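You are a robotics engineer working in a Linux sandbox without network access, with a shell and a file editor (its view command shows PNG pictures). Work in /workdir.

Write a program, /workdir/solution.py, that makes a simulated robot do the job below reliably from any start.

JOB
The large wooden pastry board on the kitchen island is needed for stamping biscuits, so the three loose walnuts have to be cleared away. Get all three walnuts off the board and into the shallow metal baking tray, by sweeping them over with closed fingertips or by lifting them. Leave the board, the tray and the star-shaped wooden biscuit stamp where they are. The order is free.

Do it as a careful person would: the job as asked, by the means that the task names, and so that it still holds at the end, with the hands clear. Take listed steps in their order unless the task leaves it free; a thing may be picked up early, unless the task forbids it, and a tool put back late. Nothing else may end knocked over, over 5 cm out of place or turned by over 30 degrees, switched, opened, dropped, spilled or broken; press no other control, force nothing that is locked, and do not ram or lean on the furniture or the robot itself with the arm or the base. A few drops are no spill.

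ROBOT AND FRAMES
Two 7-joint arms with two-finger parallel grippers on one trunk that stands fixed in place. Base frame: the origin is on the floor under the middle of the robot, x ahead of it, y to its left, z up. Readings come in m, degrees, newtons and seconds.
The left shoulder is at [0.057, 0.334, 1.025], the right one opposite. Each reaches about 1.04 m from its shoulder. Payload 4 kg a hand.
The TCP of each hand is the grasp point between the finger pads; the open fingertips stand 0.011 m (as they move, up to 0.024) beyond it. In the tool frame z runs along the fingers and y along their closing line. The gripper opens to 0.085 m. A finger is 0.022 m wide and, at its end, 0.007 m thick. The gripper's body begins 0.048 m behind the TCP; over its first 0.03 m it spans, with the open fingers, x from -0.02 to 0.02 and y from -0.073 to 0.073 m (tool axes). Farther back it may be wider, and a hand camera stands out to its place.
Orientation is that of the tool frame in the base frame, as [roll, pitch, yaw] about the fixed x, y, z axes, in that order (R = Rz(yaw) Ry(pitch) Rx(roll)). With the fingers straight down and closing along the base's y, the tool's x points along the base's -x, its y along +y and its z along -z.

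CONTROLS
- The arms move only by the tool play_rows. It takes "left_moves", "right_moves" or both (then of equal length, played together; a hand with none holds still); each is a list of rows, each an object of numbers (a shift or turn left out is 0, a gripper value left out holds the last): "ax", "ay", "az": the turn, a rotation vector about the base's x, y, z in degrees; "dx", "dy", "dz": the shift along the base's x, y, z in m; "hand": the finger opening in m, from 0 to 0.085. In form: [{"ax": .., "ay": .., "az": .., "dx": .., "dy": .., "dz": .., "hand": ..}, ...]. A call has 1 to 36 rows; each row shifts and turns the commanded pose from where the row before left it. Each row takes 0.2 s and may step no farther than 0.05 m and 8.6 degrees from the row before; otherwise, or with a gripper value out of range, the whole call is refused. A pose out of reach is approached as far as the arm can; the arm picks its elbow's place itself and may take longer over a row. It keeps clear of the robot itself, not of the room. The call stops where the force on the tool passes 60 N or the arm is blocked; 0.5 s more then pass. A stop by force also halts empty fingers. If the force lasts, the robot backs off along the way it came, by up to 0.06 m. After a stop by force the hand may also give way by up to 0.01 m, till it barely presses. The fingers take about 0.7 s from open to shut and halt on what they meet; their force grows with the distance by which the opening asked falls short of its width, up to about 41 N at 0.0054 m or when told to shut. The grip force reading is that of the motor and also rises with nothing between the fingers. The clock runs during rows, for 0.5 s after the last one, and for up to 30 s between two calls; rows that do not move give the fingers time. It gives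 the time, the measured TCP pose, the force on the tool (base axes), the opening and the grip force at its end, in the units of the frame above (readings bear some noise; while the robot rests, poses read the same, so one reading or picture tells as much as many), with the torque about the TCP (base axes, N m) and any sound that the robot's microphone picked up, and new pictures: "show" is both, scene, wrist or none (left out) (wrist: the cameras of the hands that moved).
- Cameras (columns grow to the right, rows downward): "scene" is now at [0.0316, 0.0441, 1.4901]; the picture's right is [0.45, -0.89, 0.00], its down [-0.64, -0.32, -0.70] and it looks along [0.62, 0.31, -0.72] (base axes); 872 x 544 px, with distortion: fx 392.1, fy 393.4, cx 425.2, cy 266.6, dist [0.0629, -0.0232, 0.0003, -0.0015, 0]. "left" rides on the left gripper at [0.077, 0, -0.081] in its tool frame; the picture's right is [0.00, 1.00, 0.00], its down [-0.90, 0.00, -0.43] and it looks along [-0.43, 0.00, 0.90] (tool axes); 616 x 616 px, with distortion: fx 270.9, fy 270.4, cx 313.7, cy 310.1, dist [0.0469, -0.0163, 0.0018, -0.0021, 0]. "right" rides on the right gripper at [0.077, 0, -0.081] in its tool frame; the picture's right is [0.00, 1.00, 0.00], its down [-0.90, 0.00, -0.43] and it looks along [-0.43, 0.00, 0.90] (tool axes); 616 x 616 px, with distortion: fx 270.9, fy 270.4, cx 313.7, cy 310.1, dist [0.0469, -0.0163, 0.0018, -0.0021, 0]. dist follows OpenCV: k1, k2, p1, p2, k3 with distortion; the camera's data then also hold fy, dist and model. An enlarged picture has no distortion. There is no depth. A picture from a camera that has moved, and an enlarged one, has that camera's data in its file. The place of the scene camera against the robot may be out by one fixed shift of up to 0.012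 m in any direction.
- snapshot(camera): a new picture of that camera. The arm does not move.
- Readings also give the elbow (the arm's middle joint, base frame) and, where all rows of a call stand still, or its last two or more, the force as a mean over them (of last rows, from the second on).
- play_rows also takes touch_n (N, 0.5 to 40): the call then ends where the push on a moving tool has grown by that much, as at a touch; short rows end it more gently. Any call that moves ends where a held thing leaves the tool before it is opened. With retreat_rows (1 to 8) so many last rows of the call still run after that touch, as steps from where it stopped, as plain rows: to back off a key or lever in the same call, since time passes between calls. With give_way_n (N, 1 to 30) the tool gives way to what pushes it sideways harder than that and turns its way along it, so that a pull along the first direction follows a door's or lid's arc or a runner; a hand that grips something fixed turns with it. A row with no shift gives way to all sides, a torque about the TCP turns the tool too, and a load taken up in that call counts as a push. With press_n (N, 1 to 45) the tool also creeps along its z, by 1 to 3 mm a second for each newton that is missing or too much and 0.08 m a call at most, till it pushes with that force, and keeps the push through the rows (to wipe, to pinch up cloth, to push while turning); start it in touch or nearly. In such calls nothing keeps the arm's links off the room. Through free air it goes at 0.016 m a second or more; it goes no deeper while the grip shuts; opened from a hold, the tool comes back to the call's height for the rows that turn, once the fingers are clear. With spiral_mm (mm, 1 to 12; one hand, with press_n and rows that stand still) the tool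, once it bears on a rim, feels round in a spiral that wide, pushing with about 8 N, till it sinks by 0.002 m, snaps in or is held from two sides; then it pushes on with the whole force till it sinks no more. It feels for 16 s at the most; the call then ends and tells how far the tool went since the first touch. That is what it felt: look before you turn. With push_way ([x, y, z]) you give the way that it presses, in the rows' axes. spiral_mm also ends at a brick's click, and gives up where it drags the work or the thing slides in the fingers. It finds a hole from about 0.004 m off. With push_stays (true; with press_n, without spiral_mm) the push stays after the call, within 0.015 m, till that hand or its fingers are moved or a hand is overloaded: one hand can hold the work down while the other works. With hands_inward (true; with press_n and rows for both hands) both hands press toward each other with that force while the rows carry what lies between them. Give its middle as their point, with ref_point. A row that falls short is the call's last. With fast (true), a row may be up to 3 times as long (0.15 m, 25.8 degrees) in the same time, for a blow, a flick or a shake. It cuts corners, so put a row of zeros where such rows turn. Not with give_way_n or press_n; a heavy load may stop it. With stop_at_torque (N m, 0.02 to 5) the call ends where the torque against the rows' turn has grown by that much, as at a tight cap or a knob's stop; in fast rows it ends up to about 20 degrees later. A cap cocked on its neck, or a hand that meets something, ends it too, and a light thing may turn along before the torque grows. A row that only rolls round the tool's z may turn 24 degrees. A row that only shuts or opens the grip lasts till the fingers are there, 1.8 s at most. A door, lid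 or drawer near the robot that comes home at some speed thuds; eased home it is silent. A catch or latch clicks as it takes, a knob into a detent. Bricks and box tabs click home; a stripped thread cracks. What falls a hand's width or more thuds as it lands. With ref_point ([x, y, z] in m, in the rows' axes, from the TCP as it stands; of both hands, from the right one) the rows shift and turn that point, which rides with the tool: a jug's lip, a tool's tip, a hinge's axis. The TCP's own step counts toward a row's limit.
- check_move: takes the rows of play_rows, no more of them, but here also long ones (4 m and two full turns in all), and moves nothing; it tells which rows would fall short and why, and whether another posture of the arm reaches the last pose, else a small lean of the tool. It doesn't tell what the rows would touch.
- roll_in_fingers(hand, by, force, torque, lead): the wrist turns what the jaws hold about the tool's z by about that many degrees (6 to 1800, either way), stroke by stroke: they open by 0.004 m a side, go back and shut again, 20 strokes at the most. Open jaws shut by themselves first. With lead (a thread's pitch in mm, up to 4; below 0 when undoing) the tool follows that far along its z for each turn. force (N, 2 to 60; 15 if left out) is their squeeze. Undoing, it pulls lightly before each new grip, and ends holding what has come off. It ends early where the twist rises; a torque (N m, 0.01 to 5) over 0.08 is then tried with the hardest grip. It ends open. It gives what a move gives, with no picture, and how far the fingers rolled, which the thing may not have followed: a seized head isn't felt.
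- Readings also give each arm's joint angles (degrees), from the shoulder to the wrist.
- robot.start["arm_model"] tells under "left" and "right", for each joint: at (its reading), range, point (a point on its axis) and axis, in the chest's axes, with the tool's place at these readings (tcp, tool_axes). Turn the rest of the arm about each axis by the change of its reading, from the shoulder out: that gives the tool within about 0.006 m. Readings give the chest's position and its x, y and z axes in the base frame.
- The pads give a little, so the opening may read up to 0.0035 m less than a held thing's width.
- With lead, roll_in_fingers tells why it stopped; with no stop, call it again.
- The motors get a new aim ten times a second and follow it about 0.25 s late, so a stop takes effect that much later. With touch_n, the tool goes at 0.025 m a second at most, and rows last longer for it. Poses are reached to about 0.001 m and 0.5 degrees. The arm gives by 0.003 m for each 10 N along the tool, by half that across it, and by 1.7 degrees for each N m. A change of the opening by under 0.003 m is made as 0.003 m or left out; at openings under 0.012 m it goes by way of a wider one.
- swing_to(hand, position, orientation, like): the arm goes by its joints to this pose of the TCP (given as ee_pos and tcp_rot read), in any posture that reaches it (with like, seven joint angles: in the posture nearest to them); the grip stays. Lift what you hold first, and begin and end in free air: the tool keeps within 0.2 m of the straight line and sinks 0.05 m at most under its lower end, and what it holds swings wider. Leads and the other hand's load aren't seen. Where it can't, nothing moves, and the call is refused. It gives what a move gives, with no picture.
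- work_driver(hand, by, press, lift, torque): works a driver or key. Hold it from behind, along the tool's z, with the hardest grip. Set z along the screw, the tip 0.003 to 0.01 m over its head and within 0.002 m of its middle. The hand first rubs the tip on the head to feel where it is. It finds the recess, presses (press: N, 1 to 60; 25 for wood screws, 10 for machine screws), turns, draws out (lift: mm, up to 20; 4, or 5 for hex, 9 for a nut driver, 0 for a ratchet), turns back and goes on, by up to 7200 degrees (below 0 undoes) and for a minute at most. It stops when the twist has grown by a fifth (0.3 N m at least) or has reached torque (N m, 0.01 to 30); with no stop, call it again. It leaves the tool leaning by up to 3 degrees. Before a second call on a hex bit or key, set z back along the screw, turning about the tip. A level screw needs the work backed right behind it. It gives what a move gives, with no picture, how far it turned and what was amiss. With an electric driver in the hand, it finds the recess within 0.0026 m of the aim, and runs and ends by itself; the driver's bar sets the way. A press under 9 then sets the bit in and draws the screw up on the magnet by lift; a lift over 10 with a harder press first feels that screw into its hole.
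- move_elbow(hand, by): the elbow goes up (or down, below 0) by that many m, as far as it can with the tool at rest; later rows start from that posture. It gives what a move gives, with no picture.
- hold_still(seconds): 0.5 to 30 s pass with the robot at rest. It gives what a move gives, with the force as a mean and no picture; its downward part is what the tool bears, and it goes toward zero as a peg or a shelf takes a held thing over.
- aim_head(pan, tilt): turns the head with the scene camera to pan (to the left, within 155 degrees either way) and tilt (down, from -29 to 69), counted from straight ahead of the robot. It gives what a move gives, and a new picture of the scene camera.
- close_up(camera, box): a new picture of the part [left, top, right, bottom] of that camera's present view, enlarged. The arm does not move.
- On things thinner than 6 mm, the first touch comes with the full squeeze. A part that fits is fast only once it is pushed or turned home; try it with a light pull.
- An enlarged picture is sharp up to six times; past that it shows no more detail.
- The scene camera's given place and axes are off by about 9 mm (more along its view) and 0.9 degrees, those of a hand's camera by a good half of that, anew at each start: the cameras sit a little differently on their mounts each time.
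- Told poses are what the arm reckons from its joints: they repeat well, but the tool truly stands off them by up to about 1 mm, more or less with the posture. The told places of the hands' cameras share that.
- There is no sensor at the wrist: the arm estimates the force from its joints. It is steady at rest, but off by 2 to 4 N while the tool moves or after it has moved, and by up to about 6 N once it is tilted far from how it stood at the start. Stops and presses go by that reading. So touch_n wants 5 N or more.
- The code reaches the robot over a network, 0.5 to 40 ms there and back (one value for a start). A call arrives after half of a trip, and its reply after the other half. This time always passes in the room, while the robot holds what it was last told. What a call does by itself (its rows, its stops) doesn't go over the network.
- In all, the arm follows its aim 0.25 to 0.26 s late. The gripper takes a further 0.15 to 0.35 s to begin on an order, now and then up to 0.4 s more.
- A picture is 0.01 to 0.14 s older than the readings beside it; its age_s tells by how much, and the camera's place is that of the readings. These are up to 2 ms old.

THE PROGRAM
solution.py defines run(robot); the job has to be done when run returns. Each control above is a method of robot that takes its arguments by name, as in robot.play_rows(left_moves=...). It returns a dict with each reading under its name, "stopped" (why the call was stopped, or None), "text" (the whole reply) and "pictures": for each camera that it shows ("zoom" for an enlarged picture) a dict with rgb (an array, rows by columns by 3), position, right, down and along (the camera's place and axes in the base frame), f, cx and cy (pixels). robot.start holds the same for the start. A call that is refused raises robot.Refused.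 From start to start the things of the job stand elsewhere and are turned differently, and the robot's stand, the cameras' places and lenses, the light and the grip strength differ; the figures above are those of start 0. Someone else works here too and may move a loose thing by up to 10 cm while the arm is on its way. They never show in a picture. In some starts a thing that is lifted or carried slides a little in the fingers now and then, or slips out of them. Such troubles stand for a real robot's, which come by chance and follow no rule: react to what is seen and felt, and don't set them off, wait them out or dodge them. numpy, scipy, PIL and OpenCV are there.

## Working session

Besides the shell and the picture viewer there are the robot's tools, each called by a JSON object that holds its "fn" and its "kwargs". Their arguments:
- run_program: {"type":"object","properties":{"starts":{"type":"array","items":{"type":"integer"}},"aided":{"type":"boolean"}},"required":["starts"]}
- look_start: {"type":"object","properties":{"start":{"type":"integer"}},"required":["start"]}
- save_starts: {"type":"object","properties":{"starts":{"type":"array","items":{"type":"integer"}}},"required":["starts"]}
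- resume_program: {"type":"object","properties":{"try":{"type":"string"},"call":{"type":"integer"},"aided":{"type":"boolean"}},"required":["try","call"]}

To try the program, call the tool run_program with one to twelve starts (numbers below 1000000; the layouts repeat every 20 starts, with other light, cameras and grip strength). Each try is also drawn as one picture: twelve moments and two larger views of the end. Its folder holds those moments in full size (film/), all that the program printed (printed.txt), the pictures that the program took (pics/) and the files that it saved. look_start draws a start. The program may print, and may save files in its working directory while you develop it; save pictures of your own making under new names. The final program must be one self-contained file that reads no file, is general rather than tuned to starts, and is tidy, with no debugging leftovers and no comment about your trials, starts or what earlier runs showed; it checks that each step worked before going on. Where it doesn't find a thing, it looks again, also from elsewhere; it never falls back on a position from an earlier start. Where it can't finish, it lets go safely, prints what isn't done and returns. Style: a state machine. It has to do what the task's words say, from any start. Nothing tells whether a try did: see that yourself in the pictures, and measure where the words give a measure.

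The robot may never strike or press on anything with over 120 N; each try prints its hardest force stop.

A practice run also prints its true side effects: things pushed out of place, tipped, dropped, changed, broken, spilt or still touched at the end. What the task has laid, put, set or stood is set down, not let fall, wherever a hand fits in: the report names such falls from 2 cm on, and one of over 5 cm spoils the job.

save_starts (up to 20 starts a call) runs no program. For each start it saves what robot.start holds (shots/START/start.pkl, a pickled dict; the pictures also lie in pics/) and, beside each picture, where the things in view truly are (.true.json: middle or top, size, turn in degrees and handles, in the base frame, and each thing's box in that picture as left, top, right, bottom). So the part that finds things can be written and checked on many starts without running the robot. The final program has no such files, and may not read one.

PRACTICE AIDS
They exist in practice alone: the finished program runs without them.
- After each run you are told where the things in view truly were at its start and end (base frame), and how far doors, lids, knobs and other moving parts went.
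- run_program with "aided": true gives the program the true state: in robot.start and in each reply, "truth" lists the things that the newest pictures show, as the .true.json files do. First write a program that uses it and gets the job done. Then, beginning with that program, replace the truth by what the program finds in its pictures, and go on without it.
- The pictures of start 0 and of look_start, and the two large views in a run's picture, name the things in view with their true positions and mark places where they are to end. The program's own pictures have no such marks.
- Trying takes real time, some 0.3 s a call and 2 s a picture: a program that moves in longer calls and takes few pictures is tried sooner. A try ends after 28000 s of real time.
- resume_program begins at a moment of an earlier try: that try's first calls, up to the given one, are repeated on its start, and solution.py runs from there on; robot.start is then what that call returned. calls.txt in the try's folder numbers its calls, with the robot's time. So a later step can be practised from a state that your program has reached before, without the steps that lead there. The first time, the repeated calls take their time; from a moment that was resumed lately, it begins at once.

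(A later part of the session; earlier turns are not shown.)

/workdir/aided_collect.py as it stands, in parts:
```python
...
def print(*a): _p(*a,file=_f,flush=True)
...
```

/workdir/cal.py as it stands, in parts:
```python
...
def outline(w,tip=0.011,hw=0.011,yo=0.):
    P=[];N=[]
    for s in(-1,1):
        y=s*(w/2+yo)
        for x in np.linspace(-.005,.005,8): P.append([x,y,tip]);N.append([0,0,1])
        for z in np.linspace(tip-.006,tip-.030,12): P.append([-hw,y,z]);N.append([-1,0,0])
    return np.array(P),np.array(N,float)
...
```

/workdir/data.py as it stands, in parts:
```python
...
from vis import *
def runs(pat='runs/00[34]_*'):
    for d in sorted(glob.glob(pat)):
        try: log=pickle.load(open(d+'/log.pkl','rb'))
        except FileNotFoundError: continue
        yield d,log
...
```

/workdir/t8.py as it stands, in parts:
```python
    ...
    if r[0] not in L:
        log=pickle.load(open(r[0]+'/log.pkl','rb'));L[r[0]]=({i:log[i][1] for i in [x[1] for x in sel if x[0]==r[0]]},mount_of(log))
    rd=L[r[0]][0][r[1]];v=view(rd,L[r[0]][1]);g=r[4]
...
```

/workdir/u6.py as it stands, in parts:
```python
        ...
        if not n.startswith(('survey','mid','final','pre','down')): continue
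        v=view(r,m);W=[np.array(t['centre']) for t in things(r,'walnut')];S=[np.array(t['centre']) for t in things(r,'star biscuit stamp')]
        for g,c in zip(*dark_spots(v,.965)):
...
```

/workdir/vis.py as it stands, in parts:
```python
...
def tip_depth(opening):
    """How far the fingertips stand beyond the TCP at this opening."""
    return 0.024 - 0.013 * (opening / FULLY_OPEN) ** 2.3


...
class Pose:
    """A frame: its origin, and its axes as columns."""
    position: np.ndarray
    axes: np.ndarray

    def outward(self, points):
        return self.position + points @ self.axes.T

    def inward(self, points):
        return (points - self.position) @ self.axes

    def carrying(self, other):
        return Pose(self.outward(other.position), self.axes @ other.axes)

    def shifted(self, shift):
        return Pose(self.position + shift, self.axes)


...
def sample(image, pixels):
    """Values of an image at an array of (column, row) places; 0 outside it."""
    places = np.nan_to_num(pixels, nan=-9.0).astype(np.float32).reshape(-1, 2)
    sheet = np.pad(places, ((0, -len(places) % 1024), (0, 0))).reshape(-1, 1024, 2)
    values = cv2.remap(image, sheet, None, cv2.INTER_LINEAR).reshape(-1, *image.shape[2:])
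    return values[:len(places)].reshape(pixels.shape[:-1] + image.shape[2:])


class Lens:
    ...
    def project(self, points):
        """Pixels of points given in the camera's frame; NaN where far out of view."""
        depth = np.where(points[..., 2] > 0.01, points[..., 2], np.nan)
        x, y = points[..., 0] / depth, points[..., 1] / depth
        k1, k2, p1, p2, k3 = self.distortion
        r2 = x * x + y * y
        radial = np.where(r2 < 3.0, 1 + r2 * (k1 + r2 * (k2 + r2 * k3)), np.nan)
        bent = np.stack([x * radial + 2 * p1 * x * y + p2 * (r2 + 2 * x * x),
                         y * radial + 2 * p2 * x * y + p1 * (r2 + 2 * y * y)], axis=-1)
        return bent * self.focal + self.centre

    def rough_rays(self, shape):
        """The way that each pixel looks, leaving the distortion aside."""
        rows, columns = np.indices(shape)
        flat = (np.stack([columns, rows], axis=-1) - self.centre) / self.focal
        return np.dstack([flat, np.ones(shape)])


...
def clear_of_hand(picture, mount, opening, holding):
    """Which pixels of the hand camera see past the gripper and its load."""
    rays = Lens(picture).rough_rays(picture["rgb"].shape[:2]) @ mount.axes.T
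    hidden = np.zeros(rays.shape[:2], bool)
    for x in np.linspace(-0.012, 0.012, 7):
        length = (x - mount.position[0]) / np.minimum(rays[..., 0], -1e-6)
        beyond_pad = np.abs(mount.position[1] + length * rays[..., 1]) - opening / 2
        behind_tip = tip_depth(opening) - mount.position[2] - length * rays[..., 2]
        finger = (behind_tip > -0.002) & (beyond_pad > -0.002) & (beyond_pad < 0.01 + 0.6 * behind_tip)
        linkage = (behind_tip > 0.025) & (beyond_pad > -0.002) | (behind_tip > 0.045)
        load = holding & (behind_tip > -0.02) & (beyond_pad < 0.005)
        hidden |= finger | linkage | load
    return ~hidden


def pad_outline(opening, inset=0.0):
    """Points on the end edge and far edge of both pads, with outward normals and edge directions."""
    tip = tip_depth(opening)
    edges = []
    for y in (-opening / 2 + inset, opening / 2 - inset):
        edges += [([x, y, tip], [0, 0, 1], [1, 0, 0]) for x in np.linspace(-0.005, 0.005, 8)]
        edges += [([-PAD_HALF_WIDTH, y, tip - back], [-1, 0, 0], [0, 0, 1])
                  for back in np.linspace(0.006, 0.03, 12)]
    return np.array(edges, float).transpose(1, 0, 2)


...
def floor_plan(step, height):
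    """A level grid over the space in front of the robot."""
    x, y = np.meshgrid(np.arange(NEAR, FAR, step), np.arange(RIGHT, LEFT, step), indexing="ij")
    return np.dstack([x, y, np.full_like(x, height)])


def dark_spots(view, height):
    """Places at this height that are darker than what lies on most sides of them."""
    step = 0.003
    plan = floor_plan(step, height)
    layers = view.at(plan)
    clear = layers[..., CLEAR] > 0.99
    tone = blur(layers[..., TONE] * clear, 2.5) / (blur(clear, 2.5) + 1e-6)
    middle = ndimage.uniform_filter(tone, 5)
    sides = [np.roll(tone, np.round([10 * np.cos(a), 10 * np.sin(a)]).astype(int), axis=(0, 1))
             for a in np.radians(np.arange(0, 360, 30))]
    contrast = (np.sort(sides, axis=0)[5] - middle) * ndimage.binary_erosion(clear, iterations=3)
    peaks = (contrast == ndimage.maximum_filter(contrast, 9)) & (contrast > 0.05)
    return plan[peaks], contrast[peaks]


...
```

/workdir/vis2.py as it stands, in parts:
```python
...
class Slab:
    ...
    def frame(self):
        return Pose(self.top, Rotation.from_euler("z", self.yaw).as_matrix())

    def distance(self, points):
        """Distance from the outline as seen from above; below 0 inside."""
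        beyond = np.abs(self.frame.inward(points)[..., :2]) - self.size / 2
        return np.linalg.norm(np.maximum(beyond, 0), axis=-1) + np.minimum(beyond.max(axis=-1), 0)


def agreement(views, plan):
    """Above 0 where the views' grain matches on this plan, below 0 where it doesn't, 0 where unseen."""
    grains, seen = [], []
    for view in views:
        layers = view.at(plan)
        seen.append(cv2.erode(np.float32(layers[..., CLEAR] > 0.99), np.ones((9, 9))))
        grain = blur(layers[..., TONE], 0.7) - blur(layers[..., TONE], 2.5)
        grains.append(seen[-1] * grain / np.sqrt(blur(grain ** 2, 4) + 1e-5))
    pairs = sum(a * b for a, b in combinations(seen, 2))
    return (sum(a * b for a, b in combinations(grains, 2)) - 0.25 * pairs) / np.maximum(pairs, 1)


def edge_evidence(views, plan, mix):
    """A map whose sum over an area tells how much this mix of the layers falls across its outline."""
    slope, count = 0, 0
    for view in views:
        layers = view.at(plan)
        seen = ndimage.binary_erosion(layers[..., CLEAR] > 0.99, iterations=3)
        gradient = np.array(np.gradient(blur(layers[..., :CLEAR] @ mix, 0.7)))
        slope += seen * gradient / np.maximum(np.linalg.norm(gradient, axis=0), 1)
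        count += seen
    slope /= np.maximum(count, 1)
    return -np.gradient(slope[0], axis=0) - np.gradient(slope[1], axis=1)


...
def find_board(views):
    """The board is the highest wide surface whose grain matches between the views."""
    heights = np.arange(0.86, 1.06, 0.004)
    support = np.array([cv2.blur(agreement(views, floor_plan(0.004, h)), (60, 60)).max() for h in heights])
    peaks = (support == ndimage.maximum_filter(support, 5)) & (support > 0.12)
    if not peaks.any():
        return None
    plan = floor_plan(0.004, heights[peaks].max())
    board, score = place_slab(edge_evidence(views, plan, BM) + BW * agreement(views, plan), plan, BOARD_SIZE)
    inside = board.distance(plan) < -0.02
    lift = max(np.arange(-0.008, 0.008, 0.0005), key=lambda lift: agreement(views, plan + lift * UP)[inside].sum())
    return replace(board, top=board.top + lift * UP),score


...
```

```bash
cd /workdir && cat > u10.py <<'EOF'
import pickle,json,glob,numpy as np
np.set_printoptions(precision=3,suppress=True,linewidth=190)
for i in range(20):
    s=pickle.load(open(f'shots/{i}/start.pkl','rb'))
    T=[]
    for f in glob.glob(f'shots/{i}/pics/*scene*.true.json'):
        j=json.load(open(f));T+=j if isinstance(j,list) else j.get('things',j)
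    W=np.array([t['centre'] for t in T if t['name']=='walnut']);tr=[t['centre'] for t in T if t['name']=='baking tray']
    print(i,s['chest position'],s['left_gripper_width'],s['left_ee_pos'],np.linalg.norm(W[:,:2]-[.057,.334],axis=1) if len(W) else '',np.linalg.norm(np.array(tr)[:,:2]-[.057,.334],axis=1) if tr else '')
print(s['arm_model']['left'])
print([k for k in s])
EOF
python u10.py; grep -h -m3 "set \|down " runs/004_start20/trace.txt
```

```text
0 [0.0001, -0.0, 1.0248] 0.0851 [0.4, 0.228, 1.1519] [0.599 0.723 0.692] [0.627]
1 [0.0001, -0.0001, 1.0248] 0.0852 [0.3571, 0.12, 1.1517] [0.726 0.843 0.827] [0.649]
2 [0.0001, 0.0, 1.0248] 0.0853 [0.3339, 0.1734, 1.2061] [0.654 0.778 0.747] [0.68]
3 [0.0001, -0.0002, 1.0247] 0.0851 [0.3724, 0.2697, 1.1514] [0.576 0.703 0.665] [0.583]
4 [0.0, -0.0, 1.0246] 0.0851 [0.3002, 0.2269, 1.234] [0.588 0.713 0.68 ] [0.615]
5 [0.0001, 0.0, 1.0248] 0.0851 [0.4151, 0.1978, 1.1513] [0.651 0.776 0.744] [0.657]
6 [0.0001, 0.0, 1.0247] 0.0852 [0.3943, 0.2366, 1.152] [0.625 0.746 0.723] [0.632]
7 [-0.0, 0.0001, 1.0247] 0.0852 [0.3396, 0.1633, 1.1808] [0.584 0.697 0.691] [0.504]
8 [0.0001, -0.0, 1.0247] 0.0853 [0.3506, 0.1367, 1.2234] [0.62  0.736 0.724] [0.614]
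9 [0.0, 0.0001, 1.0249] 0.0853 [0.4268, 0.1718, 1.1514] [0.56  0.67  0.668] [0.528]
10 [0.0001, -0.0001, 1.0247] 0.0853 [0.3582, 0.115, 1.1518] [0.598 0.712 0.704] [0.571]
11 [-0.0, -0.0001, 1.0247] 0.0853 [0.3433, 0.154, 1.1884] [0.606 0.727 0.706] [0.628]
12 [0.0, -0.0, 1.0246] 0.0852 [0.4253, 0.175, 1.1513] [0.671 0.789 0.771] [0.665]
13 [-0.0002, 0.0, 1.0247] 0.0851 [0.3213, 0.1973, 1.2004] [0.625 0.746 0.723] [0.605]
14 [-0.0001, -0.0, 1.0248] 0.0852 [0.3527, 0.1294, 1.1516] [0.719 0.84  0.816] [0.725]
15 [0.0002, -0.0001, 1.0248] 0.0851 [0.3565, 0.1203, 1.1515] [0.723 0.84  0.825] [0.708]
16 [-0.0001, 0.0001, 1.0251] 0.0853 [0.4258, 0.1729, 1.1508] [0.576 0.696 0.676] [0.592]
17 [0.0002, 0.0, 1.0249] 0.0853 [0.3433, 0.154, 1.2285] [0.712 0.833 0.81 ] [0.654]
18 [0.0, -0.0, 1.0247] 0.0853 [0.3456, 0.1505, 1.2011] [0.623 0.744 0.721] [0.581]
19 [0.0, -0.0, 1.0247] 0.0852 [0.3818, 0.256, 1.2008] [0.523 0.65  0.614] [0.542]
{'at': [-48.06, 21.25, -92.68, 73.4, 22.22, 106.38, 141.86], 'range': [[-175.0, 175.0], [-126.0, 126.0], [-175.0, 175.0], [2.0, 145.0], [-175.0, 175.0], [-117.0, 117.0], [-175.0, 175.0]], 'point': [[0.06, 0.33, -0.1284], [0.056, 0.3336, 0.0], [0.1022, 0.3946, 0.1961], [0.149, 0.4471, 0.3945], [0.3018, 0.3191, 0.4556], [0.3815, 0.2561, 0.4856], [0.3816, 0.256, 0.3181]], 'axis': [[0.0, 0.0, -1.0], [-0.7439, 0.6683, 0.0], [0.2422, 0.2696, 0.932], [0.6569, 0.6613, -0.362], [0.7534, -0.5938, 0.2825], [0.6188, 0.7855, 0.0008], [0.0008, 0.0003, -1.0]], 'slides': [False, False, False, False, False, False, False], 'tcp': [0.3817, 0.256, 0.1761], 'tool_axes': [[-1.0, 0.0016, -0.0008], [0.0016, 1.0, 0.0003], [0.0008, 0.0003, -1.0]]}
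['stopped', 'text', 'time_s', 'left_ee_pos', 'left_tcp_rot', 'left_ft_force', 'left_wrist_torque', 'left_gripper_width', 'left_finger_force', 'left_joint angles', 'left_elbow', 'right_ee_pos', 'right_tcp_rot', 'right_ft_force', 'right_wrist_torque', 'right_gripper_width', 'right_finger_force', 'right_joint angles', 'right_elbow', 'chest position', 'chest axes', 'head pan, tilt', 'pictures', 'arm_model']
down 26.6 [0.7011, 0.0157, 0.991] F [0.6, 0.6, 1.0] w 0.0653 0.0 None []
set 39.2 [0.7202, 0.4449, 0.9635] F [-0.5, 0.3, 1.0] w 0.0335 26.6 stopped in row 18 (left hand): the force on the tool changed by as much as was asked; the commanded pose now lies on the row's line, as far along as the tool got []
down 62.7 [0.7203, 0.4449, 0.9632] F [-0.6, 1.1, 0.5] w 0.0647 0.1 None []
```

```bash
cd /workdir && cat > main.py <<'EOF'
"""Lift the three walnuts off the pastry board and set them down in the baking tray.

The left arm does the work. Before and after each walnut its hand camera looks over the island from
several places, and the board, the tray, the stamp and the walnuts are measured anew.
"""
from dataclasses import dataclass, replace
from enum import Enum, auto
from itertools import combinations, product

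import cv2
import numpy as np
from scipy import ndimage, optimize
from scipy.spatial.transform import Rotation

# The things of the job (m).
NUT_COUNT = 3
NUT_RADIUS = 0.015
NUT_WIDTHS = (0.024, 0.042)
BOARD_SIZE = np.array([0.55, 0.49])
BOARD_THICKNESS = 0.028
TRAY_SIZE = np.array([0.39, 0.27])
TRAY_HEIGHT = 0.018
TRAY_FLOOR = 0.004
STAMP_HEIGHT = 0.055

# The robot (m).
UP = np.array([0.0, 0.0, 1.0])
SHOULDER = np.array([0.057, 0.334, 1.025])
HAND_LENGTH = 0.309
WRIST_REACH = 0.71
PAD_HALF_WIDTH = 0.011
FULLY_OPEN = 0.085
RIGHT_HAND_PARK = np.array([0.25, -0.28, 1.22])
ELBOW_UP = [5, 15, 0, 60, 0, 80, 0]

# Where the hand looks from: place of the TCP, bearing and tilt.
LOOKOUTS = [([0.52, 0.28, 1.25], -5, 15), ([0.56, 0.08, 1.23], -20, 22),
            ([0.50, -0.10, 1.21], -35, 25), ([0.66, -0.08, 1.20], -32, 42)]
MORE_LOOKOUTS = [([0.74, 0.10, 1.20], -18, 42), ([0.68, 0.34, 1.22], 0, 32), ([0.50, 0.48, 1.25], 15, 15),
                 ([0.40, 0.16, 1.27], -15, 10), ([0.43, -0.04, 1.25], -35, 15)]

# How the job is done.
STANDOFF = 0.075
TIP_CLEARANCE = 0.004
CARRY_HEIGHTS = (0.015, 0.04, 0.06)
LIKELY_NUT, SURE_NUT = 0.16, 0.2
MAX_SURVEYS = 14
MAX_CARRIES = 5


# ---------------------------------------------------------------- geometry

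def unit(vector):
    return vector / np.linalg.norm(vector)


def level_distance(points, other):
    return np.linalg.norm((points - other)[..., :2], axis=-1)


def turn_about_vertical(degrees):
    return Rotation.from_euler("z", degrees, degrees=True).as_matrix()


@dataclass
class Pose:
    """A frame: its origin, and its axes as columns."""
    position: np.ndarray
    axes: np.ndarray

    def outward(self, points):
        return self.position + points @ self.axes.T

    def inward(self, points):
        return (points - self.position) @ self.axes

    def carrying(self, other):
        return Pose(self.outward(other.position), self.axes @ other.axes)

    def shifted(self, shift):
        return Pose(self.position + shift, self.axes)

    def backed_off(self, distance):
        return self.shifted(-distance * self.axes[:, 2])

    def way_to(self, other):
        """The shift and the rotation vector that lead to the other frame."""
        return other.position - self.position, Rotation.from_matrix(other.axes @ self.axes.T).as_rotvec()


@dataclass
class Block:
    """An upright block: the middle of its top, its turn in degrees and its two side lengths."""
    top: np.ndarray
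    yaw: float
    size: np.ndarray

    def distance(self, points):
        """Distance from the outline as seen from above; below 0 inside."""
        beyond = np.abs(Pose(self.top, turn_about_vertical(self.yaw)).inward(points)[..., :2]) - self.size / 2
        return np.linalg.norm(np.maximum(beyond, 0), axis=-1) + np.minimum(beyond.max(axis=-1), 0)

    def clearance(self, points):
        return np.maximum(self.distance(points), points[..., 2] - self.top[2]).min()


@dataclass
class Ray:
    origin: np.ndarray
    direction: np.ndarray

    def distance(self, point):
        return np.linalg.norm(np.cross(point - self.origin, self.direction))

    def at_height(self, height):
        return self.origin + self.direction * (height - self.origin[2]) / self.direction[2]


def meeting_point(rays):
    across = [np.eye(3) - np.outer(ray.direction, ray.direction) for ray in rays]
    return np.linalg.lstsq(sum(across), sum(part @ ray.origin for part, ray in zip(across, rays)), rcond=None)[0]


def floor_plan(step, height):
    """A level grid over the space in front of the robot."""
    x, y = np.meshgrid(np.arange(0.25, 1.15, step), np.arange(-0.6, 0.8, step), indexing="ij")
    return np.dstack([x, y, np.full_like(x, height)])


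# ---------------------------------------------------------------- the hand's shape

def attitude(bearing, tilt, roll=0):
    """Tool axes with the fingers tilted from straight down toward a bearing, the camera on the far side."""
    return Rotation.from_euler("ZYZ", [bearing, 180 - tilt, 180 + roll], degrees=True).as_matrix()


def tip_depth(opening):
    """How far the fingertips stand beyond the TCP at this opening."""
    return 0.024 - 0.013 * (opening / FULLY_OPEN) ** 2.3


def hand_shape(opening):
    """Points of the hand in the tool frame, with the fingers anywhere between a walnut and this opening."""
    fingers = [(x, side * (width / 2 + thickness), tip_depth(width) - back)
               for width, back in product((2 * NUT_RADIUS, opening), np.arange(0, 0.06, 0.008))
               for x, side, thickness in product((-PAD_HALF_WIDTH, 0, PAD_HALF_WIDTH), (-1, 1),
                                                 (0, 0.007 + 0.4 * back))]
    knuckles = product((-0.02, 0.02), np.linspace(-0.073, 0.073, 7), (-0.048, -0.078))
    wrist = [(0.04 * np.cos(angle), 0.04 * np.sin(angle), -back)
             for angle, back in product(np.radians(np.arange(0, 360, 45)), np.arange(0.08, 0.17, 0.02))]
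    return np.array([*fingers, *knuckles, *wrist])


def pad_outline(opening):
    """Points on the end edge and far edge of both pads, with outward normals and edge directions."""
    tip = tip_depth(opening)
    edges = []
    for y in (-opening / 2, opening / 2):
        edges += [([x, y, tip], [0, 0, 1], [1, 0, 0]) for x in np.linspace(-0.005, 0.005, 8)]
        edges += [([-PAD_HALF_WIDTH, y, tip - back], [-1, 0, 0], [0, 0, 1])
                  for back in np.linspace(0.006, 0.03, 12)]
    return np.array(edges, float).transpose(1, 0, 2)


# ---------------------------------------------------------------- pictures

TONE, PALE, YELLOW, CLEAR = range(4)


def blur(image, sigma):
    return cv2.GaussianBlur(np.asarray(image, np.float32), (0, 0), sigma)


def blur_within(image, region, sigma):
    return blur(image * region, sigma) / (blur(region, sigma) + 1e-6)


def sample(image, pixels):
    """Values of an image at an array of (column, row) places; 0 outside it."""
    places = np.nan_to_num(pixels, nan=-9.0).astype(np.float32).reshape(-1, 2)
    sheet = np.pad(places, ((0, -len(places) % 1024), (0, 0))).reshape(-1, 1024, 2)
    values = cv2.remap(image, sheet, None, cv2.INTER_LINEAR).reshape(-1, *image.shape[2:])
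    return values[:len(places)].reshape(pixels.shape[:-1] + image.shape[2:])


def tool_pose(reading, hand):
    turn = Rotation.from_euler("xyz", reading[hand + "_tcp_rot"], degrees=True)
    return Pose(np.array(reading[hand + "_ee_pos"], float), turn.as_matrix())


def camera_pose(picture):
    axes = np.column_stack([picture["right"], picture["down"], picture["along"]])
    return Pose(np.array(picture["position"], float), Rotation.from_matrix(axes).as_matrix())


class Lens:
    def __init__(self, picture):
        self.focal = np.array([picture["f"], picture.get("fy", picture["f"])])
        self.centre = np.array([picture["cx"], picture["cy"]])
        self.distortion = np.asarray(picture.get("dist", np.zeros(5)), float)

    def project(self, points):
        """Pixels of points given in the camera's frame; NaN where far out of view."""
        depth = np.where(points[..., 2] > 0.01, points[..., 2], np.nan)
        x, y = points[..., 0] / depth, points[..., 1] / depth
        k1, k2, p1, p2, k3 = self.distortion
        r2 = x * x + y * y
        radial = np.where(r2 < 3.0, 1 + r2 * (k1 + r2 * (k2 + r2 * k3)), np.nan)
        bent = np.stack([x * radial + 2 * p1 * x * y + p2 * (r2 + 2 * x * x),
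                         y * radial + 2 * p2 * x * y + p1 * (r2 + 2 * y * y)], axis=-1)
        return bent * self.focal + self.centre

    def rough_rays(self, shape):
        """The way that each pixel looks, leaving the distortion aside."""
        rows, columns = np.indices(shape)
        flat = (np.stack([columns, rows], axis=-1) - self.centre) / self.focal
        return np.dstack([flat, np.ones(shape)])


class View:
    """A picture as layers: log brightness, log of blue over red, and yellow as against red."""

    def __init__(self, picture, camera, clear=True):
        self.camera = camera
        self.lens = Lens(picture)
        rgb = picture["rgb"].astype(np.float32)
        red, green, blue = np.log(rgb + 4).transpose(2, 0, 1)
        self.layers = np.dstack([np.log(rgb.mean(axis=2) + 10), blue - red, green - 0.6 * red - 0.4 * blue,
                                 np.broadcast_to(clear, red.shape)]).astype(np.float32)

    def at(self, points):
        """The layers at points in the room, and which of the points are in sight."""
        values = sample(self.layers, self.lens.project(self.camera.inward(points)))
        return values[..., :CLEAR], values[..., CLEAR] > 0.99


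def clear_of_hand(picture, mount, opening, holding):
    """Which pixels of the hand camera see past the gripper and its load."""
    rays = Lens(picture).rough_rays(picture["rgb"].shape[:2]) @ mount.axes.T
    hidden = np.zeros(rays.shape[:2], bool)
    for x in np.linspace(-0.012, 0.012, 7):
        length = (x - mount.position[0]) / np.minimum(rays[..., 0], -1e-6)
        beyond_pad = np.abs(mount.position[1] + length * rays[..., 1]) - opening / 2
        behind_tip = tip_depth(opening) - mount.position[2] - length * rays[..., 2]
        finger = (behind_tip > -0.002) & (beyond_pad > -0.002) & (beyond_pad < 0.01 + 0.6 * behind_tip)
        linkage = (behind_tip > 0.025) & (beyond_pad > -0.002) | (behind_tip > 0.045)
        load = holding & (behind_tip > -0.02) & (beyond_pad < 0.005)
        hidden |= finger | linkage | load
    return ~hidden


def calibrate_mount(pictures, told):
    """The hand camera's true pose in the tool frame, from where the open pads show; None if unclear.

    The black pads stand still in all the pictures, so the brightest value of each pixel sets them off.
    """
    lens = Lens(pictures[0])
    image = np.max([picture["rgb"].max(axis=2) for picture in pictures], axis=0)
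    points, outward, along = pad_outline(FULLY_OPEN)

    def mount(change):
        return told.carrying(Pose(change[:3], Rotation.from_rotvec(change[3:]).as_matrix()))

    across = np.arange(-0.012, 0.0121, 0.001)
    shifts = np.array(list(product(across, across, np.arange(-0.03, 0.04, 0.001))))
    tone = np.log(blur(image, 1.5) + 30)
    outside, inside = (sample(tone, lens.project(told.inward(points + side * outward) - shifts[:, None]))
                       for side in (0.002, -0.002))
    change = np.r_[shifts[np.minimum(outside - inside, 0.6).mean(axis=1).argmax()], np.zeros(3)]

    steps = np.arange(-4, 4.01, 0.25)
    for _ in range(2):
        pixels, ahead, beside = (lens.project(mount(change).inward(points + 0.001 * way))
                                 for way in (0, along, outward))
        normals = (ahead - pixels)[:, ::-1] * [1, -1]
        normals /= np.linalg.norm(normals, axis=1, keepdims=True)
        normals *= np.sign(((beside - pixels) * normals).sum(axis=1, keepdims=True))
        profiles = sample(blur(image, 0.8), pixels[:, None] + steps[:, None] * normals[:, None])
        rise = np.maximum(np.diff(profiles), 0) ** 3 + 1e-9
        edges = pixels + normals * (rise @ (steps[1:] + steps[:-1]) / 2 / rise.sum(axis=1))[:, None]

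        def misses(change):
            off_edge = ((lens.project(mount(change).inward(points)) - edges) * normals).sum(axis=1)
            return np.r_[off_edge, 100 * change[3:]]

        fit = optimize.least_squares(misses, change, loss="soft_l1", f_scale=0.3, x_scale=0.001)
        change = fit.x
    on_edge = (np.abs(fit.fun[:-3]) < 1) & (profiles[:, -1] - profiles[:, 0] > 20)
    return mount(change) if on_edge.reshape(2, -1).mean(axis=1).min() > 0.75 else None


# ---------------------------------------------------------------- board, tray and stamp

PLAN_STEP = 0.004
BOARD_MIX = np.array([3.0, -2.0, 30.0])
TRAY_MIX = np.array([0.0, 4.0, 0.0])


def agreement(views, plan):
    """Above 0 where the views' grain matches on this plan, below 0 where it doesn't, 0 where unseen."""
    grains, regions = [], []
    for view in views:
        layers, seen = view.at(plan)
        regions.append(cv2.erode(np.float32(seen), np.ones((9, 9))))
        grain = blur(layers[..., TONE], 0.7) - blur(layers[..., TONE], 2.5)
        grains.append(regions[-1] * grain / np.sqrt(blur(grain ** 2, 4) + 1e-5))
    pairs = sum(a * b for a, b in combinations(regions, 2))
    return (sum(a * b for a, b in combinations(grains, 2)) - 0.25 * pairs) / np.maximum(pairs, 1)


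def edge_evidence(views, plan, mix):
    """A map whose sum over an area tells how much this mix of the layers falls across its outline."""
    slope, count = 0, 0
    for view in views:
        layers, seen = view.at(plan)
        seen = ndimage.binary_erosion(seen, iterations=3)
        gradient = np.array(np.gradient(blur(layers @ mix, 0.7)))
        slope += seen * gradient / np.maximum(np.linalg.norm(gradient, axis=0), 1)
        count += seen
    slope /= np.maximum(count, 1)
    return -np.gradient(slope[0], axis=0) - np.gradient(slope[1], axis=1)


def place_block(evidence, plan, size, allowed=True):
    """The rectangle of this size that covers the most evidence; None if that is too little."""
    reach = int(np.linalg.norm(size) / 2 / PLAN_STEP) + 1
    window = PLAN_STEP * np.mgrid[-reach:reach + 1, -reach:reach + 1, :1][..., 0].transpose(1, 2, 0)
    best, most = None, 0.25 * 2 * size.sum() / PLAN_STEP
    for yaw in np.arange(0, 180, 1.5):
        cover = np.clip(0.5 - Block(np.zeros(3), yaw, size).distance(window) / PLAN_STEP, 0, 1)
        score = allowed * cv2.filter2D(np.float32(evidence), -1, np.float32(cover), borderType=cv2.BORDER_CONSTANT)
        if score.max() > most:
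            best, most = Block(plan.reshape(-1, 3)[score.argmax()], yaw, size), score.max()
    return best


def find_board(views):
    """The board is the highest wide surface whose grain matches between the views."""
    heights = np.arange(0.86, 1.06, 0.004)
    support = np.array([cv2.blur(agreement(views, floor_plan(PLAN_STEP, height)), (60, 60)).max()
                        for height in heights])
    surfaces = heights[(support == ndimage.maximum_filter(support, 5)) & (support > 0.12)]
    if not len(surfaces):
        return None
    plan = floor_plan(PLAN_STEP, surfaces.max())
    board = place_block(edge_evidence(views, plan, BOARD_MIX) + 0.01 * agreement(views, plan), plan, BOARD_SIZE)
    if board is None:
        return None
    inside = board.distance(plan) < -0.02
    lift = max(np.arange(-0.008, 0.008, 0.0005), key=lambda lift: agreement(views, plan + lift * UP)[inside].sum())
    return replace(board, top=board.top + lift * UP)


def head_correction(view, board):
    """The shift of the head camera that makes it show the board where the hand camera saw it."""
    plan = floor_plan(PLAN_STEP, board.top[2])
    seen = place_block(edge_evidence([view], plan, BOARD_MIX), plan, BOARD_SIZE,
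                       level_distance(plan, board.top) < 0.06)
    return np.zeros(3) if seen is None else board.top - seen.top


def woodiness(view, plan):
    """From 0 where the plan is grey or unseen to 1 where it has the colour of wood, and where it is seen."""
    layers, seen = view.at(plan)
    pale = blur(layers[..., PALE], 1)
    wood = min(np.percentile(pale[seen], 15), -0.9)
    return seen * np.clip((pale / wood - 0.55) / 0.2, 0, 1), seen


def find_tray(views, board, near=None):
    """The tray is a rectangle of its size that is paler than the wood around it."""
    plan = floor_plan(PLAN_STEP, board.top[2] - BOARD_THICKNESS + TRAY_HEIGHT)
    wood, count = np.sum([woodiness(view, plan) for view in views], axis=0)
    evidence = edge_evidence(views, plan, TRAY_MIX) - 0.03 * wood / np.maximum(count, 1)
    return place_block(evidence, plan, TRAY_SIZE, near is None or level_distance(plan, near) < 0.15)


def tray_is_in_place(views, tray):
    """Whether no wood wider than a walnut shows within the tray's outline."""
    plan = floor_plan(PLAN_STEP, tray.top[2])
    inside = tray.distance(plan) < -0.015
    patches = [ndimage.binary_opening(woodiness(view, plan)[0] > 0.5, np.ones((15, 15))) for view in views]
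    return all((wood & inside).sum() * PLAN_STEP ** 2 < 0.001 for wood in patches)


def find_stamp(views, board, nuts):
    """The stamp is the reddest spot on the board."""
    plan = floor_plan(PLAN_STEP, board.top[2] + 0.01)
    redness, count = 0, 0
    for view in views:
        layers, seen = view.at(plan)
        redness += seen * (blur_within(layers[..., YELLOW], seen, 12) - blur_within(layers[..., YELLOW], seen, 2.5))
        count += seen
    redness *= (board.distance(plan) < -0.04) / np.maximum(count, 1)
    for nut in nuts:
        redness *= level_distance(plan, nut) > 0.035
    if redness.max() < 0.025:
        return None
    x, y, _ = plan.reshape(-1, 3)[redness.argmax()]
    return Block(np.array([x, y, board.top[2] + STAMP_HEIGHT]), 0, np.array([0.07, 0.07]))


# ---------------------------------------------------------------- walnuts

RING_ANGLES = np.radians(np.arange(0, 360, 10))
RING_WAYS = np.column_stack([np.cos(RING_ANGLES), np.sin(RING_ANGLES)])
RINGS_MM = np.array([np.round((radius + oval * np.cos(2 * RING_ANGLES - turn))[:, None] * RING_WAYS)
                     for radius, oval, turn in product((15, 16, 17), (0.8, 1.8), np.radians(np.arange(0, 360, 45)))],
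                    int)


@dataclass
class Sighting(Ray):
    """The ray to a round thing, how strong its outline is, and how far its colour is from a walnut's."""
    outline: float
    off_colour: float

    @property
    def score(self):
        return self.outline - 0.5 * self.off_colour


def dark_spots(view, height):
    """Places at this height that are darker than what lies on most sides of them."""
    plan = floor_plan(0.003, height)
    layers, seen = view.at(plan)
    tone = blur_within(layers[..., TONE], seen, 2.5)
    sides = [np.roll(tone, np.round(10 * way).astype(int), axis=(0, 1)) for way in RING_WAYS[::3]]
    contrast = np.sort(sides, axis=0)[5] - ndimage.uniform_filter(tone, 5)
    contrast *= ndimage.binary_erosion(seen, iterations=3)
    return plan[(contrast == ndimage.maximum_filter(contrast, 9)) & (contrast > 0.05)]


def sight_nut(view, guess):
    """The best walnut-sized ring of dark seams and colour edges within 22 mm of a point."""
    sight = unit(guess - view.camera.position)
    across = unit(np.cross(sight, [1.0, 0.0, 0.0]))
    millimetre = 0.001 * np.array([across, np.cross(sight, across)])
    half, search = 44, 22
    grid = np.dstack(np.meshgrid(*2 * [np.arange(-half, half + 1)]))
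    patch, seen = view.at(guess + grid @ millimetre)
    smooth = np.where(seen[..., None], blur(patch, 0.7), np.float32(np.nan))
    inside, outside = (sample(smooth, half + grid + side * RING_WAYS[:, None, None]) for side in (-2.5, 2.5))
    step_out, step_in = outside[..., TONE] - smooth[..., TONE], inside[..., TONE] - smooth[..., TONE]
    seam = np.clip(step_out + np.minimum(step_in, step_out), -0.1, 0.25)
    edge = np.nan_to_num(seam + np.minimum(np.abs(inside[..., PALE] - outside[..., PALE]), 0.2))
    windows = np.lib.stride_tricks.sliding_window_view(edge, 2 * [2 * search + 1], axis=(1, 2))
    corners = RINGS_MM + half - search
    rings = windows[np.arange(len(RING_ANGLES)), corners[..., 1], corners[..., 0]]
    shape, row, column = np.unravel_index(rings.mean(axis=1).argmax(), rings[:, 0].shape)
    centre = np.array([column, row]) - search
    weaker_parts = np.sort(rings[shape, :, row, column])[:27]
    shell = np.median(patch[np.linalg.norm(grid - centre, axis=2) < 11, PALE])
    return Sighting(view.camera.position, unit(guess + centre @ millimetre - view.camera.position),
                    weaker_parts.mean(), max(abs(shell + 0.92) - 0.2, 0))


def resting_height(point, board, tray):
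    """The height of a walnut's middle on whatever lies under this point."""
    if board.distance(point) < 0.01 and point[2] > board.top[2]:
        return board.top[2] + NUT_RADIUS
    return board.top[2] - BOARD_THICKNESS + TRAY_FLOOR * (tray.distance(point) < 0) + NUT_RADIUS


def find_nuts(views, board, tray):
    """Scores and middles of the walnuts that two views agree on, the surest first."""
    level = board.top[2]
    sightings = [[sight_nut(view, spot) for spot in dark_spots(view, level)] for view in views]
    sightings = [[sighting for sighting in group if sighting.score > 0.06] for group in sightings]
    pairs = [pair for groups in combinations(sightings, 2) for pair in product(*groups)]
    found = []
    for first, second in sorted(pairs, key=lambda pair: -pair[0].score - pair[1].score):
        score = (first.score + second.score) / 2
        if score < LIKELY_NUT:
            break
        point = meeting_point([first, second])
        if first.distance(point) > 0.004 or abs(point[2] - level) > 0.03:
            continue
        if any(max(first.distance(nut), second.distance(nut)) < 0.024 for _, nut in found):
            continue
        rays = [ray for group in sightings for ray in group if ray.distance(point) < 0.006]
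        point = meeting_point(rays)
        height = resting_height(point, board, tray)
        if abs(point[2] - height) < 0.012:
            point = np.mean([ray.at_height(height) for ray in rays], axis=0)
        found.append((score, point))
    return found


@dataclass
class Scene:
    board: Block
    tray: Block
    stamp: Block | None
    nuts: list
    complete: bool

    def in_tray(self, nut):
        return self.tray.distance(nut) < -0.018 and nut[2] < self.tray.top[2] + NUT_RADIUS

    def obstacles(self, nut):
        """What the hand has to keep clear of when it handles this walnut."""
        blocks = [Block(other + 0.017 * UP, 0, np.array([0.04, 0.04])) for other in self.nuts if other is not nut]
        blocks += [block for block in (self.board, self.tray, self.stamp) if block is not None]
        return [block for block in blocks if block.top[2] > nut[2] - NUT_RADIUS + TIP_CLEARANCE]


def read_scene(views):
    """What the views show; None without the board and the tray."""
    board = find_board(views)
    tray = board and find_tray(views, board)
    if tray is None:
        return None
    found = find_nuts(views, board, tray)
    nuts = [nut for _, nut in found[:NUT_COUNT]]
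    stamp = find_stamp(views, board, nuts)
    sure = sum(score > SURE_NUT for score, _ in found)
    return Scene(board, tray, stamp, nuts, complete=sure == NUT_COUNT and stamp is not None)


# ---------------------------------------------------------------- planning

@dataclass
class Grasp:
    nut: np.ndarray
    pose: Pose
    opening: float
    cost: float

    def holding_at(self, place):
        """The tool's pose with the walnut at this place, turned about the vertical to point away from the arm."""
        fingers = self.pose.axes[:, 2]
        turn = turn_about_vertical(bearing_of(place - SHOULDER) - bearing_of(fingers))
        return Pose(place + turn @ (self.pose.position - self.nut), turn @ self.pose.axes)


def bearing_of(vector):
    return np.degrees(np.arctan2(vector[1], vector[0]))


def overreach(pose):
    """By how much the wrist is out of reach at this pose, a little above it or backed off from it."""
    wrists = [pose.backed_off(HAND_LENGTH).position + 0.04 * UP, pose.backed_off(HAND_LENGTH + STANDOFF).position]
    return np.linalg.norm(wrists - SHOULDER, axis=1).max() - WRIST_REACH


def clearance(points, obstacles):
    return min((block.clearance(points) for block in obstacles), default=np.inf)


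def plan_grasp(nut, scene):
    """The plainest grasp that is within reach here and at the tray and keeps clear of other things."""
    def awkwardness(style):
        swerve, tilt, roll, opening = style
        return (abs(swerve) + abs(tilt - 15) + abs(roll)) / 30 + 40 * (0.065 - opening)

    shapes = {opening: hand_shape(opening) for opening in (0.065, 0.05)}
    styles = product(range(-90, 91, 15), range(5, 66, 5), range(-90, 91, 15), shapes)
    obstacles = scene.obstacles(nut)
    far_in_tray = scene.tray.top + 0.06 * unit(scene.tray.top - SHOULDER)
    best = None
    for style in sorted(styles, key=awkwardness):
        if best and awkwardness(style) >= best.cost:
            break
        swerve, tilt, roll, opening = style
        pose = Pose(nut, attitude(bearing_of(nut - SHOULDER) + swerve, tilt, roll)).backed_off(0.012)
        lift = nut[2] - NUT_RADIUS + TIP_CLEARANCE - pose.outward(shapes[opening])[:, 2].min()
        grasp = Grasp(nut, pose.shifted(lift * UP), opening, awkwardness(style))
        if lift > 0.009 or max(overreach(grasp.pose), overreach(grasp.holding_at(far_in_tray))) > 0:
            continue
        gap = clearance(grasp.pose.outward(shapes[opening]), obstacles)
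        grasp.cost += 1000 * max(0.008 - gap, 0)
        if gap > -0.004 and (best is None or grasp.cost < best.cost):
            best = grasp
    return best


def plan_spot(grasp, scene):
    """A free place for the walnut's middle near the middle of the tray.

    The side toward the robot is shunned, since the tray may overhang the island there.
    """
    middle = scene.tray.top + (TRAY_FLOOR + NUT_RADIUS - TRAY_HEIGHT) * UP
    others = [nut for nut in scene.nuts if nut is not grasp.nut]

    def cost(spot):
        crowding = sum(max(0.08 - level_distance(spot, nut), 0) for nut in others)
        near_rim = max(scene.tray.distance(spot) + 0.065, 0)
        too_far = max(overreach(grasp.holding_at(spot)), 0)
        return level_distance(spot, middle) + 3 * max(middle[0] - spot[0], 0) + 6 * (crowding + near_rim + too_far)

    offsets = np.arange(-0.13, 0.131, 0.01)
    return min((middle + [x, y, 0] for x, y in product(offsets, offsets)), key=cost)


def plan_carry(grasp, start, spot, scene):
    """The two ends of the lowest level way from this pose to above the spot that passes other things."""
    load = grasp.pose.inward(grasp.nut + NUT_RADIUS * np.r_[np.eye(3), -np.eye(3)])
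    shape = np.r_[hand_shape(2 * NUT_RADIUS), load]
    obstacles = scene.obstacles(grasp.nut)
    for height in CARRY_HEIGHTS:
        end = grasp.holding_at(np.r_[spot[:2], scene.board.top[2] + height + NUT_RADIUS])
        begin = start.shifted((end.position[2] - start.position[2]) * UP)
        shift, turn = begin.way_to(end)
        way = [Pose(begin.position + part * shift, Rotation.from_rotvec(part * turn).as_matrix() @ begin.axes)
               for part in np.linspace(0, 1, 40)]
        if clearance(np.array([pose.outward(shape) for pose in way]), obstacles) > 0.004:
            break
    return begin, end


# ---------------------------------------------------------------- the arms

class Arm:
    def __init__(self, robot, hand):
        self.robot = robot
        self.hand = hand
        self.reading = robot.start

    @property
    def pose(self):
        return tool_pose(self.reading, self.hand)

    @property
    def opening(self):
        return self.reading[self.hand + "_gripper_width"]

    @property
    def stopped(self):
        return self.reading["stopped"] is not None

    def is_at(self, goal):
        shift, turn = self.pose.way_to(goal)
        return np.linalg.norm(shift) < 0.005 and np.linalg.norm(turn) < np.radians(4)

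    def play(self, rows, **options):
        self.reading = self.robot.play_rows(**{self.hand + "_moves": rows}, **options)

    def set_fingers(self, opening):
        self.play([{"hand": float(opening)}])

    def move(self, goal, step=0.03, opening=None, **options):
        """Go straight to a pose with a soft start and end; tells whether the tool got there."""
        shift, turn = self.pose.way_to(goal)
        turn = np.degrees(turn)
        count = int(min(max(np.linalg.norm(shift) / step, np.linalg.norm(turn) / 7), 31))
        shares = np.r_[0.4, np.ones(count), 0.4, 0.2, 0]
        fingers = {} if opening is None else {"hand": float(opening)}
        self.play([dict(zip(("dx", "dy", "dz", "ax", "ay", "az"), (share * np.r_[shift, turn]).tolist()), **fingers)
                   for share in shares / shares.sum()], **options)
        return not self.stopped and self.is_at(goal)

    def swing(self, goal):
        """Go to a pose by the joints, elbow up; tells whether the tool got there."""
        angles = Rotation.from_matrix(goal.axes).as_euler("xyz", degrees=True)
        try:
            self.reading = self.robot.swing_to(hand=self.hand, position=goal.position.tolist(),
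                                               orientation=angles.tolist(), like=ELBOW_UP)
        except self.robot.Refused:
            return False
        return self.is_at(goal)


class Cameras:
    """Turns the pictures of a reading into views, with the cameras' mounting errors taken out."""

    def __init__(self, start):
        tool, camera = tool_pose(start, "left"), camera_pose(start["pictures"]["left"])
        self.mount = Pose(tool.inward(camera.position), tool.axes.T @ camera.axes)
        self.calibrated = False
        self.start = start
        self.head_shift = np.zeros(3)

    def calibrate_hand(self, readings):
        pictures = [reading["pictures"]["left"] for reading in (self.start, *readings)
                    if abs(reading["left_gripper_width"] - FULLY_OPEN) < 0.001]
        if pictures and not self.calibrated:
            mount = calibrate_mount(pictures, self.mount)
            self.mount, self.calibrated = mount or self.mount, mount is not None

    def calibrate_head(self, reading, board):
        self.head_shift = self.head_shift + head_correction(self.head(reading), board)

    def hand(self, reading, holding=False):
        picture = reading["pictures"]["left"]
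        clear = clear_of_hand(picture, self.mount, reading["left_gripper_width"], holding)
        return View(picture, tool_pose(reading, "left").carrying(self.mount), clear)

    def head(self, reading):
        picture = reading["pictures"]["scene"]
        return View(picture, camera_pose(picture).shifted(self.head_shift))


# ---------------------------------------------------------------- the state machine

class State(Enum):
    PREPARE = auto()
    SURVEY = auto()
    CHOOSE = auto()
    APPROACH = auto()
    REACH = auto()
    GRIP = auto()
    CARRY = auto()
    CHECK_TRAY = auto()
    SET_DOWN = auto()
    RELEASE = auto()
    WITHDRAW = auto()
    GIVE_UP = auto()
    END = auto()


class Job:
    """Each state is the method of its name; it does one step, checks it and returns the next state."""

    def __init__(self, robot):
        self.robot = robot
        self.arm = Arm(robot, "left")
        self.cameras = Cameras(robot.start)
        self.scene = None
        self.grasp = None
        self.spot = None
        self.surveys = 0
        self.carries = 0
        self.trouble = None

    def run(self):
        state = State.PREPARE
        while state is not State.END:
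            try:
                state = getattr(self, state.name.lower())()
            except self.robot.Refused as refusal:
                following = State.END if state is State.GIVE_UP else State.GIVE_UP
                state = self.setback(f"a move was refused ({refusal})", following)

    def setback(self, trouble, following):
        self.trouble = trouble
        print(f"Setback: {trouble}.")
        return following

    @property
    def holding(self):
        reading = self.arm.reading
        return NUT_WIDTHS[0] < self.arm.opening < NUT_WIDTHS[1] and reading["left_finger_force"] > 5

    def prepare(self):
        right = Arm(self.robot, "right")
        if not right.move(Pose(RIGHT_HAND_PARK, right.pose.axes)) and right.stopped:
            return self.setback("the right arm could not get out of the way", State.GIVE_UP)
        if not any(self.arm.swing(Pose(np.array(place), attitude(*angles))) for place, *angles in LOOKOUTS):
            return self.setback("the left arm could not get over the island", State.GIVE_UP)
        self.arm.reading = self.robot.aim_head(pan=3, tilt=42)
        return State.SURVEY

    def survey(self):
        if self.surveys == MAX_SURVEYS:
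            return State.GIVE_UP
        self.surveys += 1
        readings = []
        for lookouts in (LOOKOUTS, MORE_LOOKOUTS):
            for place, *angles in lookouts:
                self.arm.move(Pose(np.array(place), attitude(*angles)), opening=FULLY_OPEN,
                              show="wrist" if readings else "both")
                if self.arm.stopped:
                    return self.setback("the arm was stopped while looking round", State.GIVE_UP)
                readings.append(self.arm.reading)
            self.cameras.calibrate_hand(readings)
            self.scene = read_scene([self.cameras.hand(reading) for reading in readings])
            if self.scene and self.scene.complete and self.cameras.calibrated:
                break
        if self.scene is None:
            return self.setback("the board or the tray was not found", State.SURVEY)
        self.cameras.calibrate_head(readings[0], self.scene.board)
        return State.CHOOSE

    def choose(self):
        scene = self.scene
        loose = [nut for nut in scene.nuts if not scene.in_tray(nut)]
        if not loose and len(scene.nuts) == NUT_COUNT:
            print("Done: all three walnuts lie in the tray.")
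            return State.END
        if not loose:
            return self.setback("a walnut was not found", State.SURVEY)
        grasps = [grasp for grasp in (plan_grasp(nut, scene) for nut in loose) if grasp]
        if not grasps:
            return self.setback("a walnut lies where the fingers can't get round it", State.SURVEY)
        self.grasp = min(grasps, key=lambda grasp: level_distance(grasp.nut, scene.tray.top) + 0.02 * grasp.cost)
        self.carries = 0
        return State.APPROACH

    def aim_at_nut(self, tolerance):
        """Correct the grasp by the newest picture; tells whether that shows the walnut where it is expected."""
        grasp = self.grasp
        sighting = sight_nut(self.cameras.hand(self.arm.reading), grasp.nut)
        shift = sighting.at_height(grasp.nut[2]) - grasp.nut
        if sighting.outline < 0.08 or np.linalg.norm(shift) > tolerance:
            return False
        grasp.nut += shift
        grasp.pose = grasp.pose.shifted(shift)
        return True

    def approach(self):
        standoff = self.grasp.pose.backed_off(STANDOFF)
        self.arm.move(standoff.shifted(0.04 * UP).backed_off(0.03), opening=self.grasp.opening)
        if self.arm.stopped or not self.arm.move(standoff, show="wrist"):
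            return self.setback("the hand did not get over the walnut", State.WITHDRAW)
        if not self.aim_at_nut(tolerance=0.014):
            return self.setback("the walnut is not where it was seen", State.WITHDRAW)
        return State.REACH

    def reach(self):
        self.arm.move(self.grasp.pose, step=0.01, touch_n=7, show="wrist")
        if not self.arm.is_at(self.grasp.pose):
            return self.setback("the fingers did not get down round the walnut", State.WITHDRAW)
        if not self.aim_at_nut(tolerance=0.008):
            return self.setback("the walnut is not between the fingers", State.WITHDRAW)
        return State.GRIP

    def grip(self):
        self.arm.set_fingers(0.0)
        if not self.holding:
            return self.setback("the fingers did not close on the walnut", State.RELEASE)
        return State.CARRY

    def carry(self):
        if self.carries == MAX_CARRIES:
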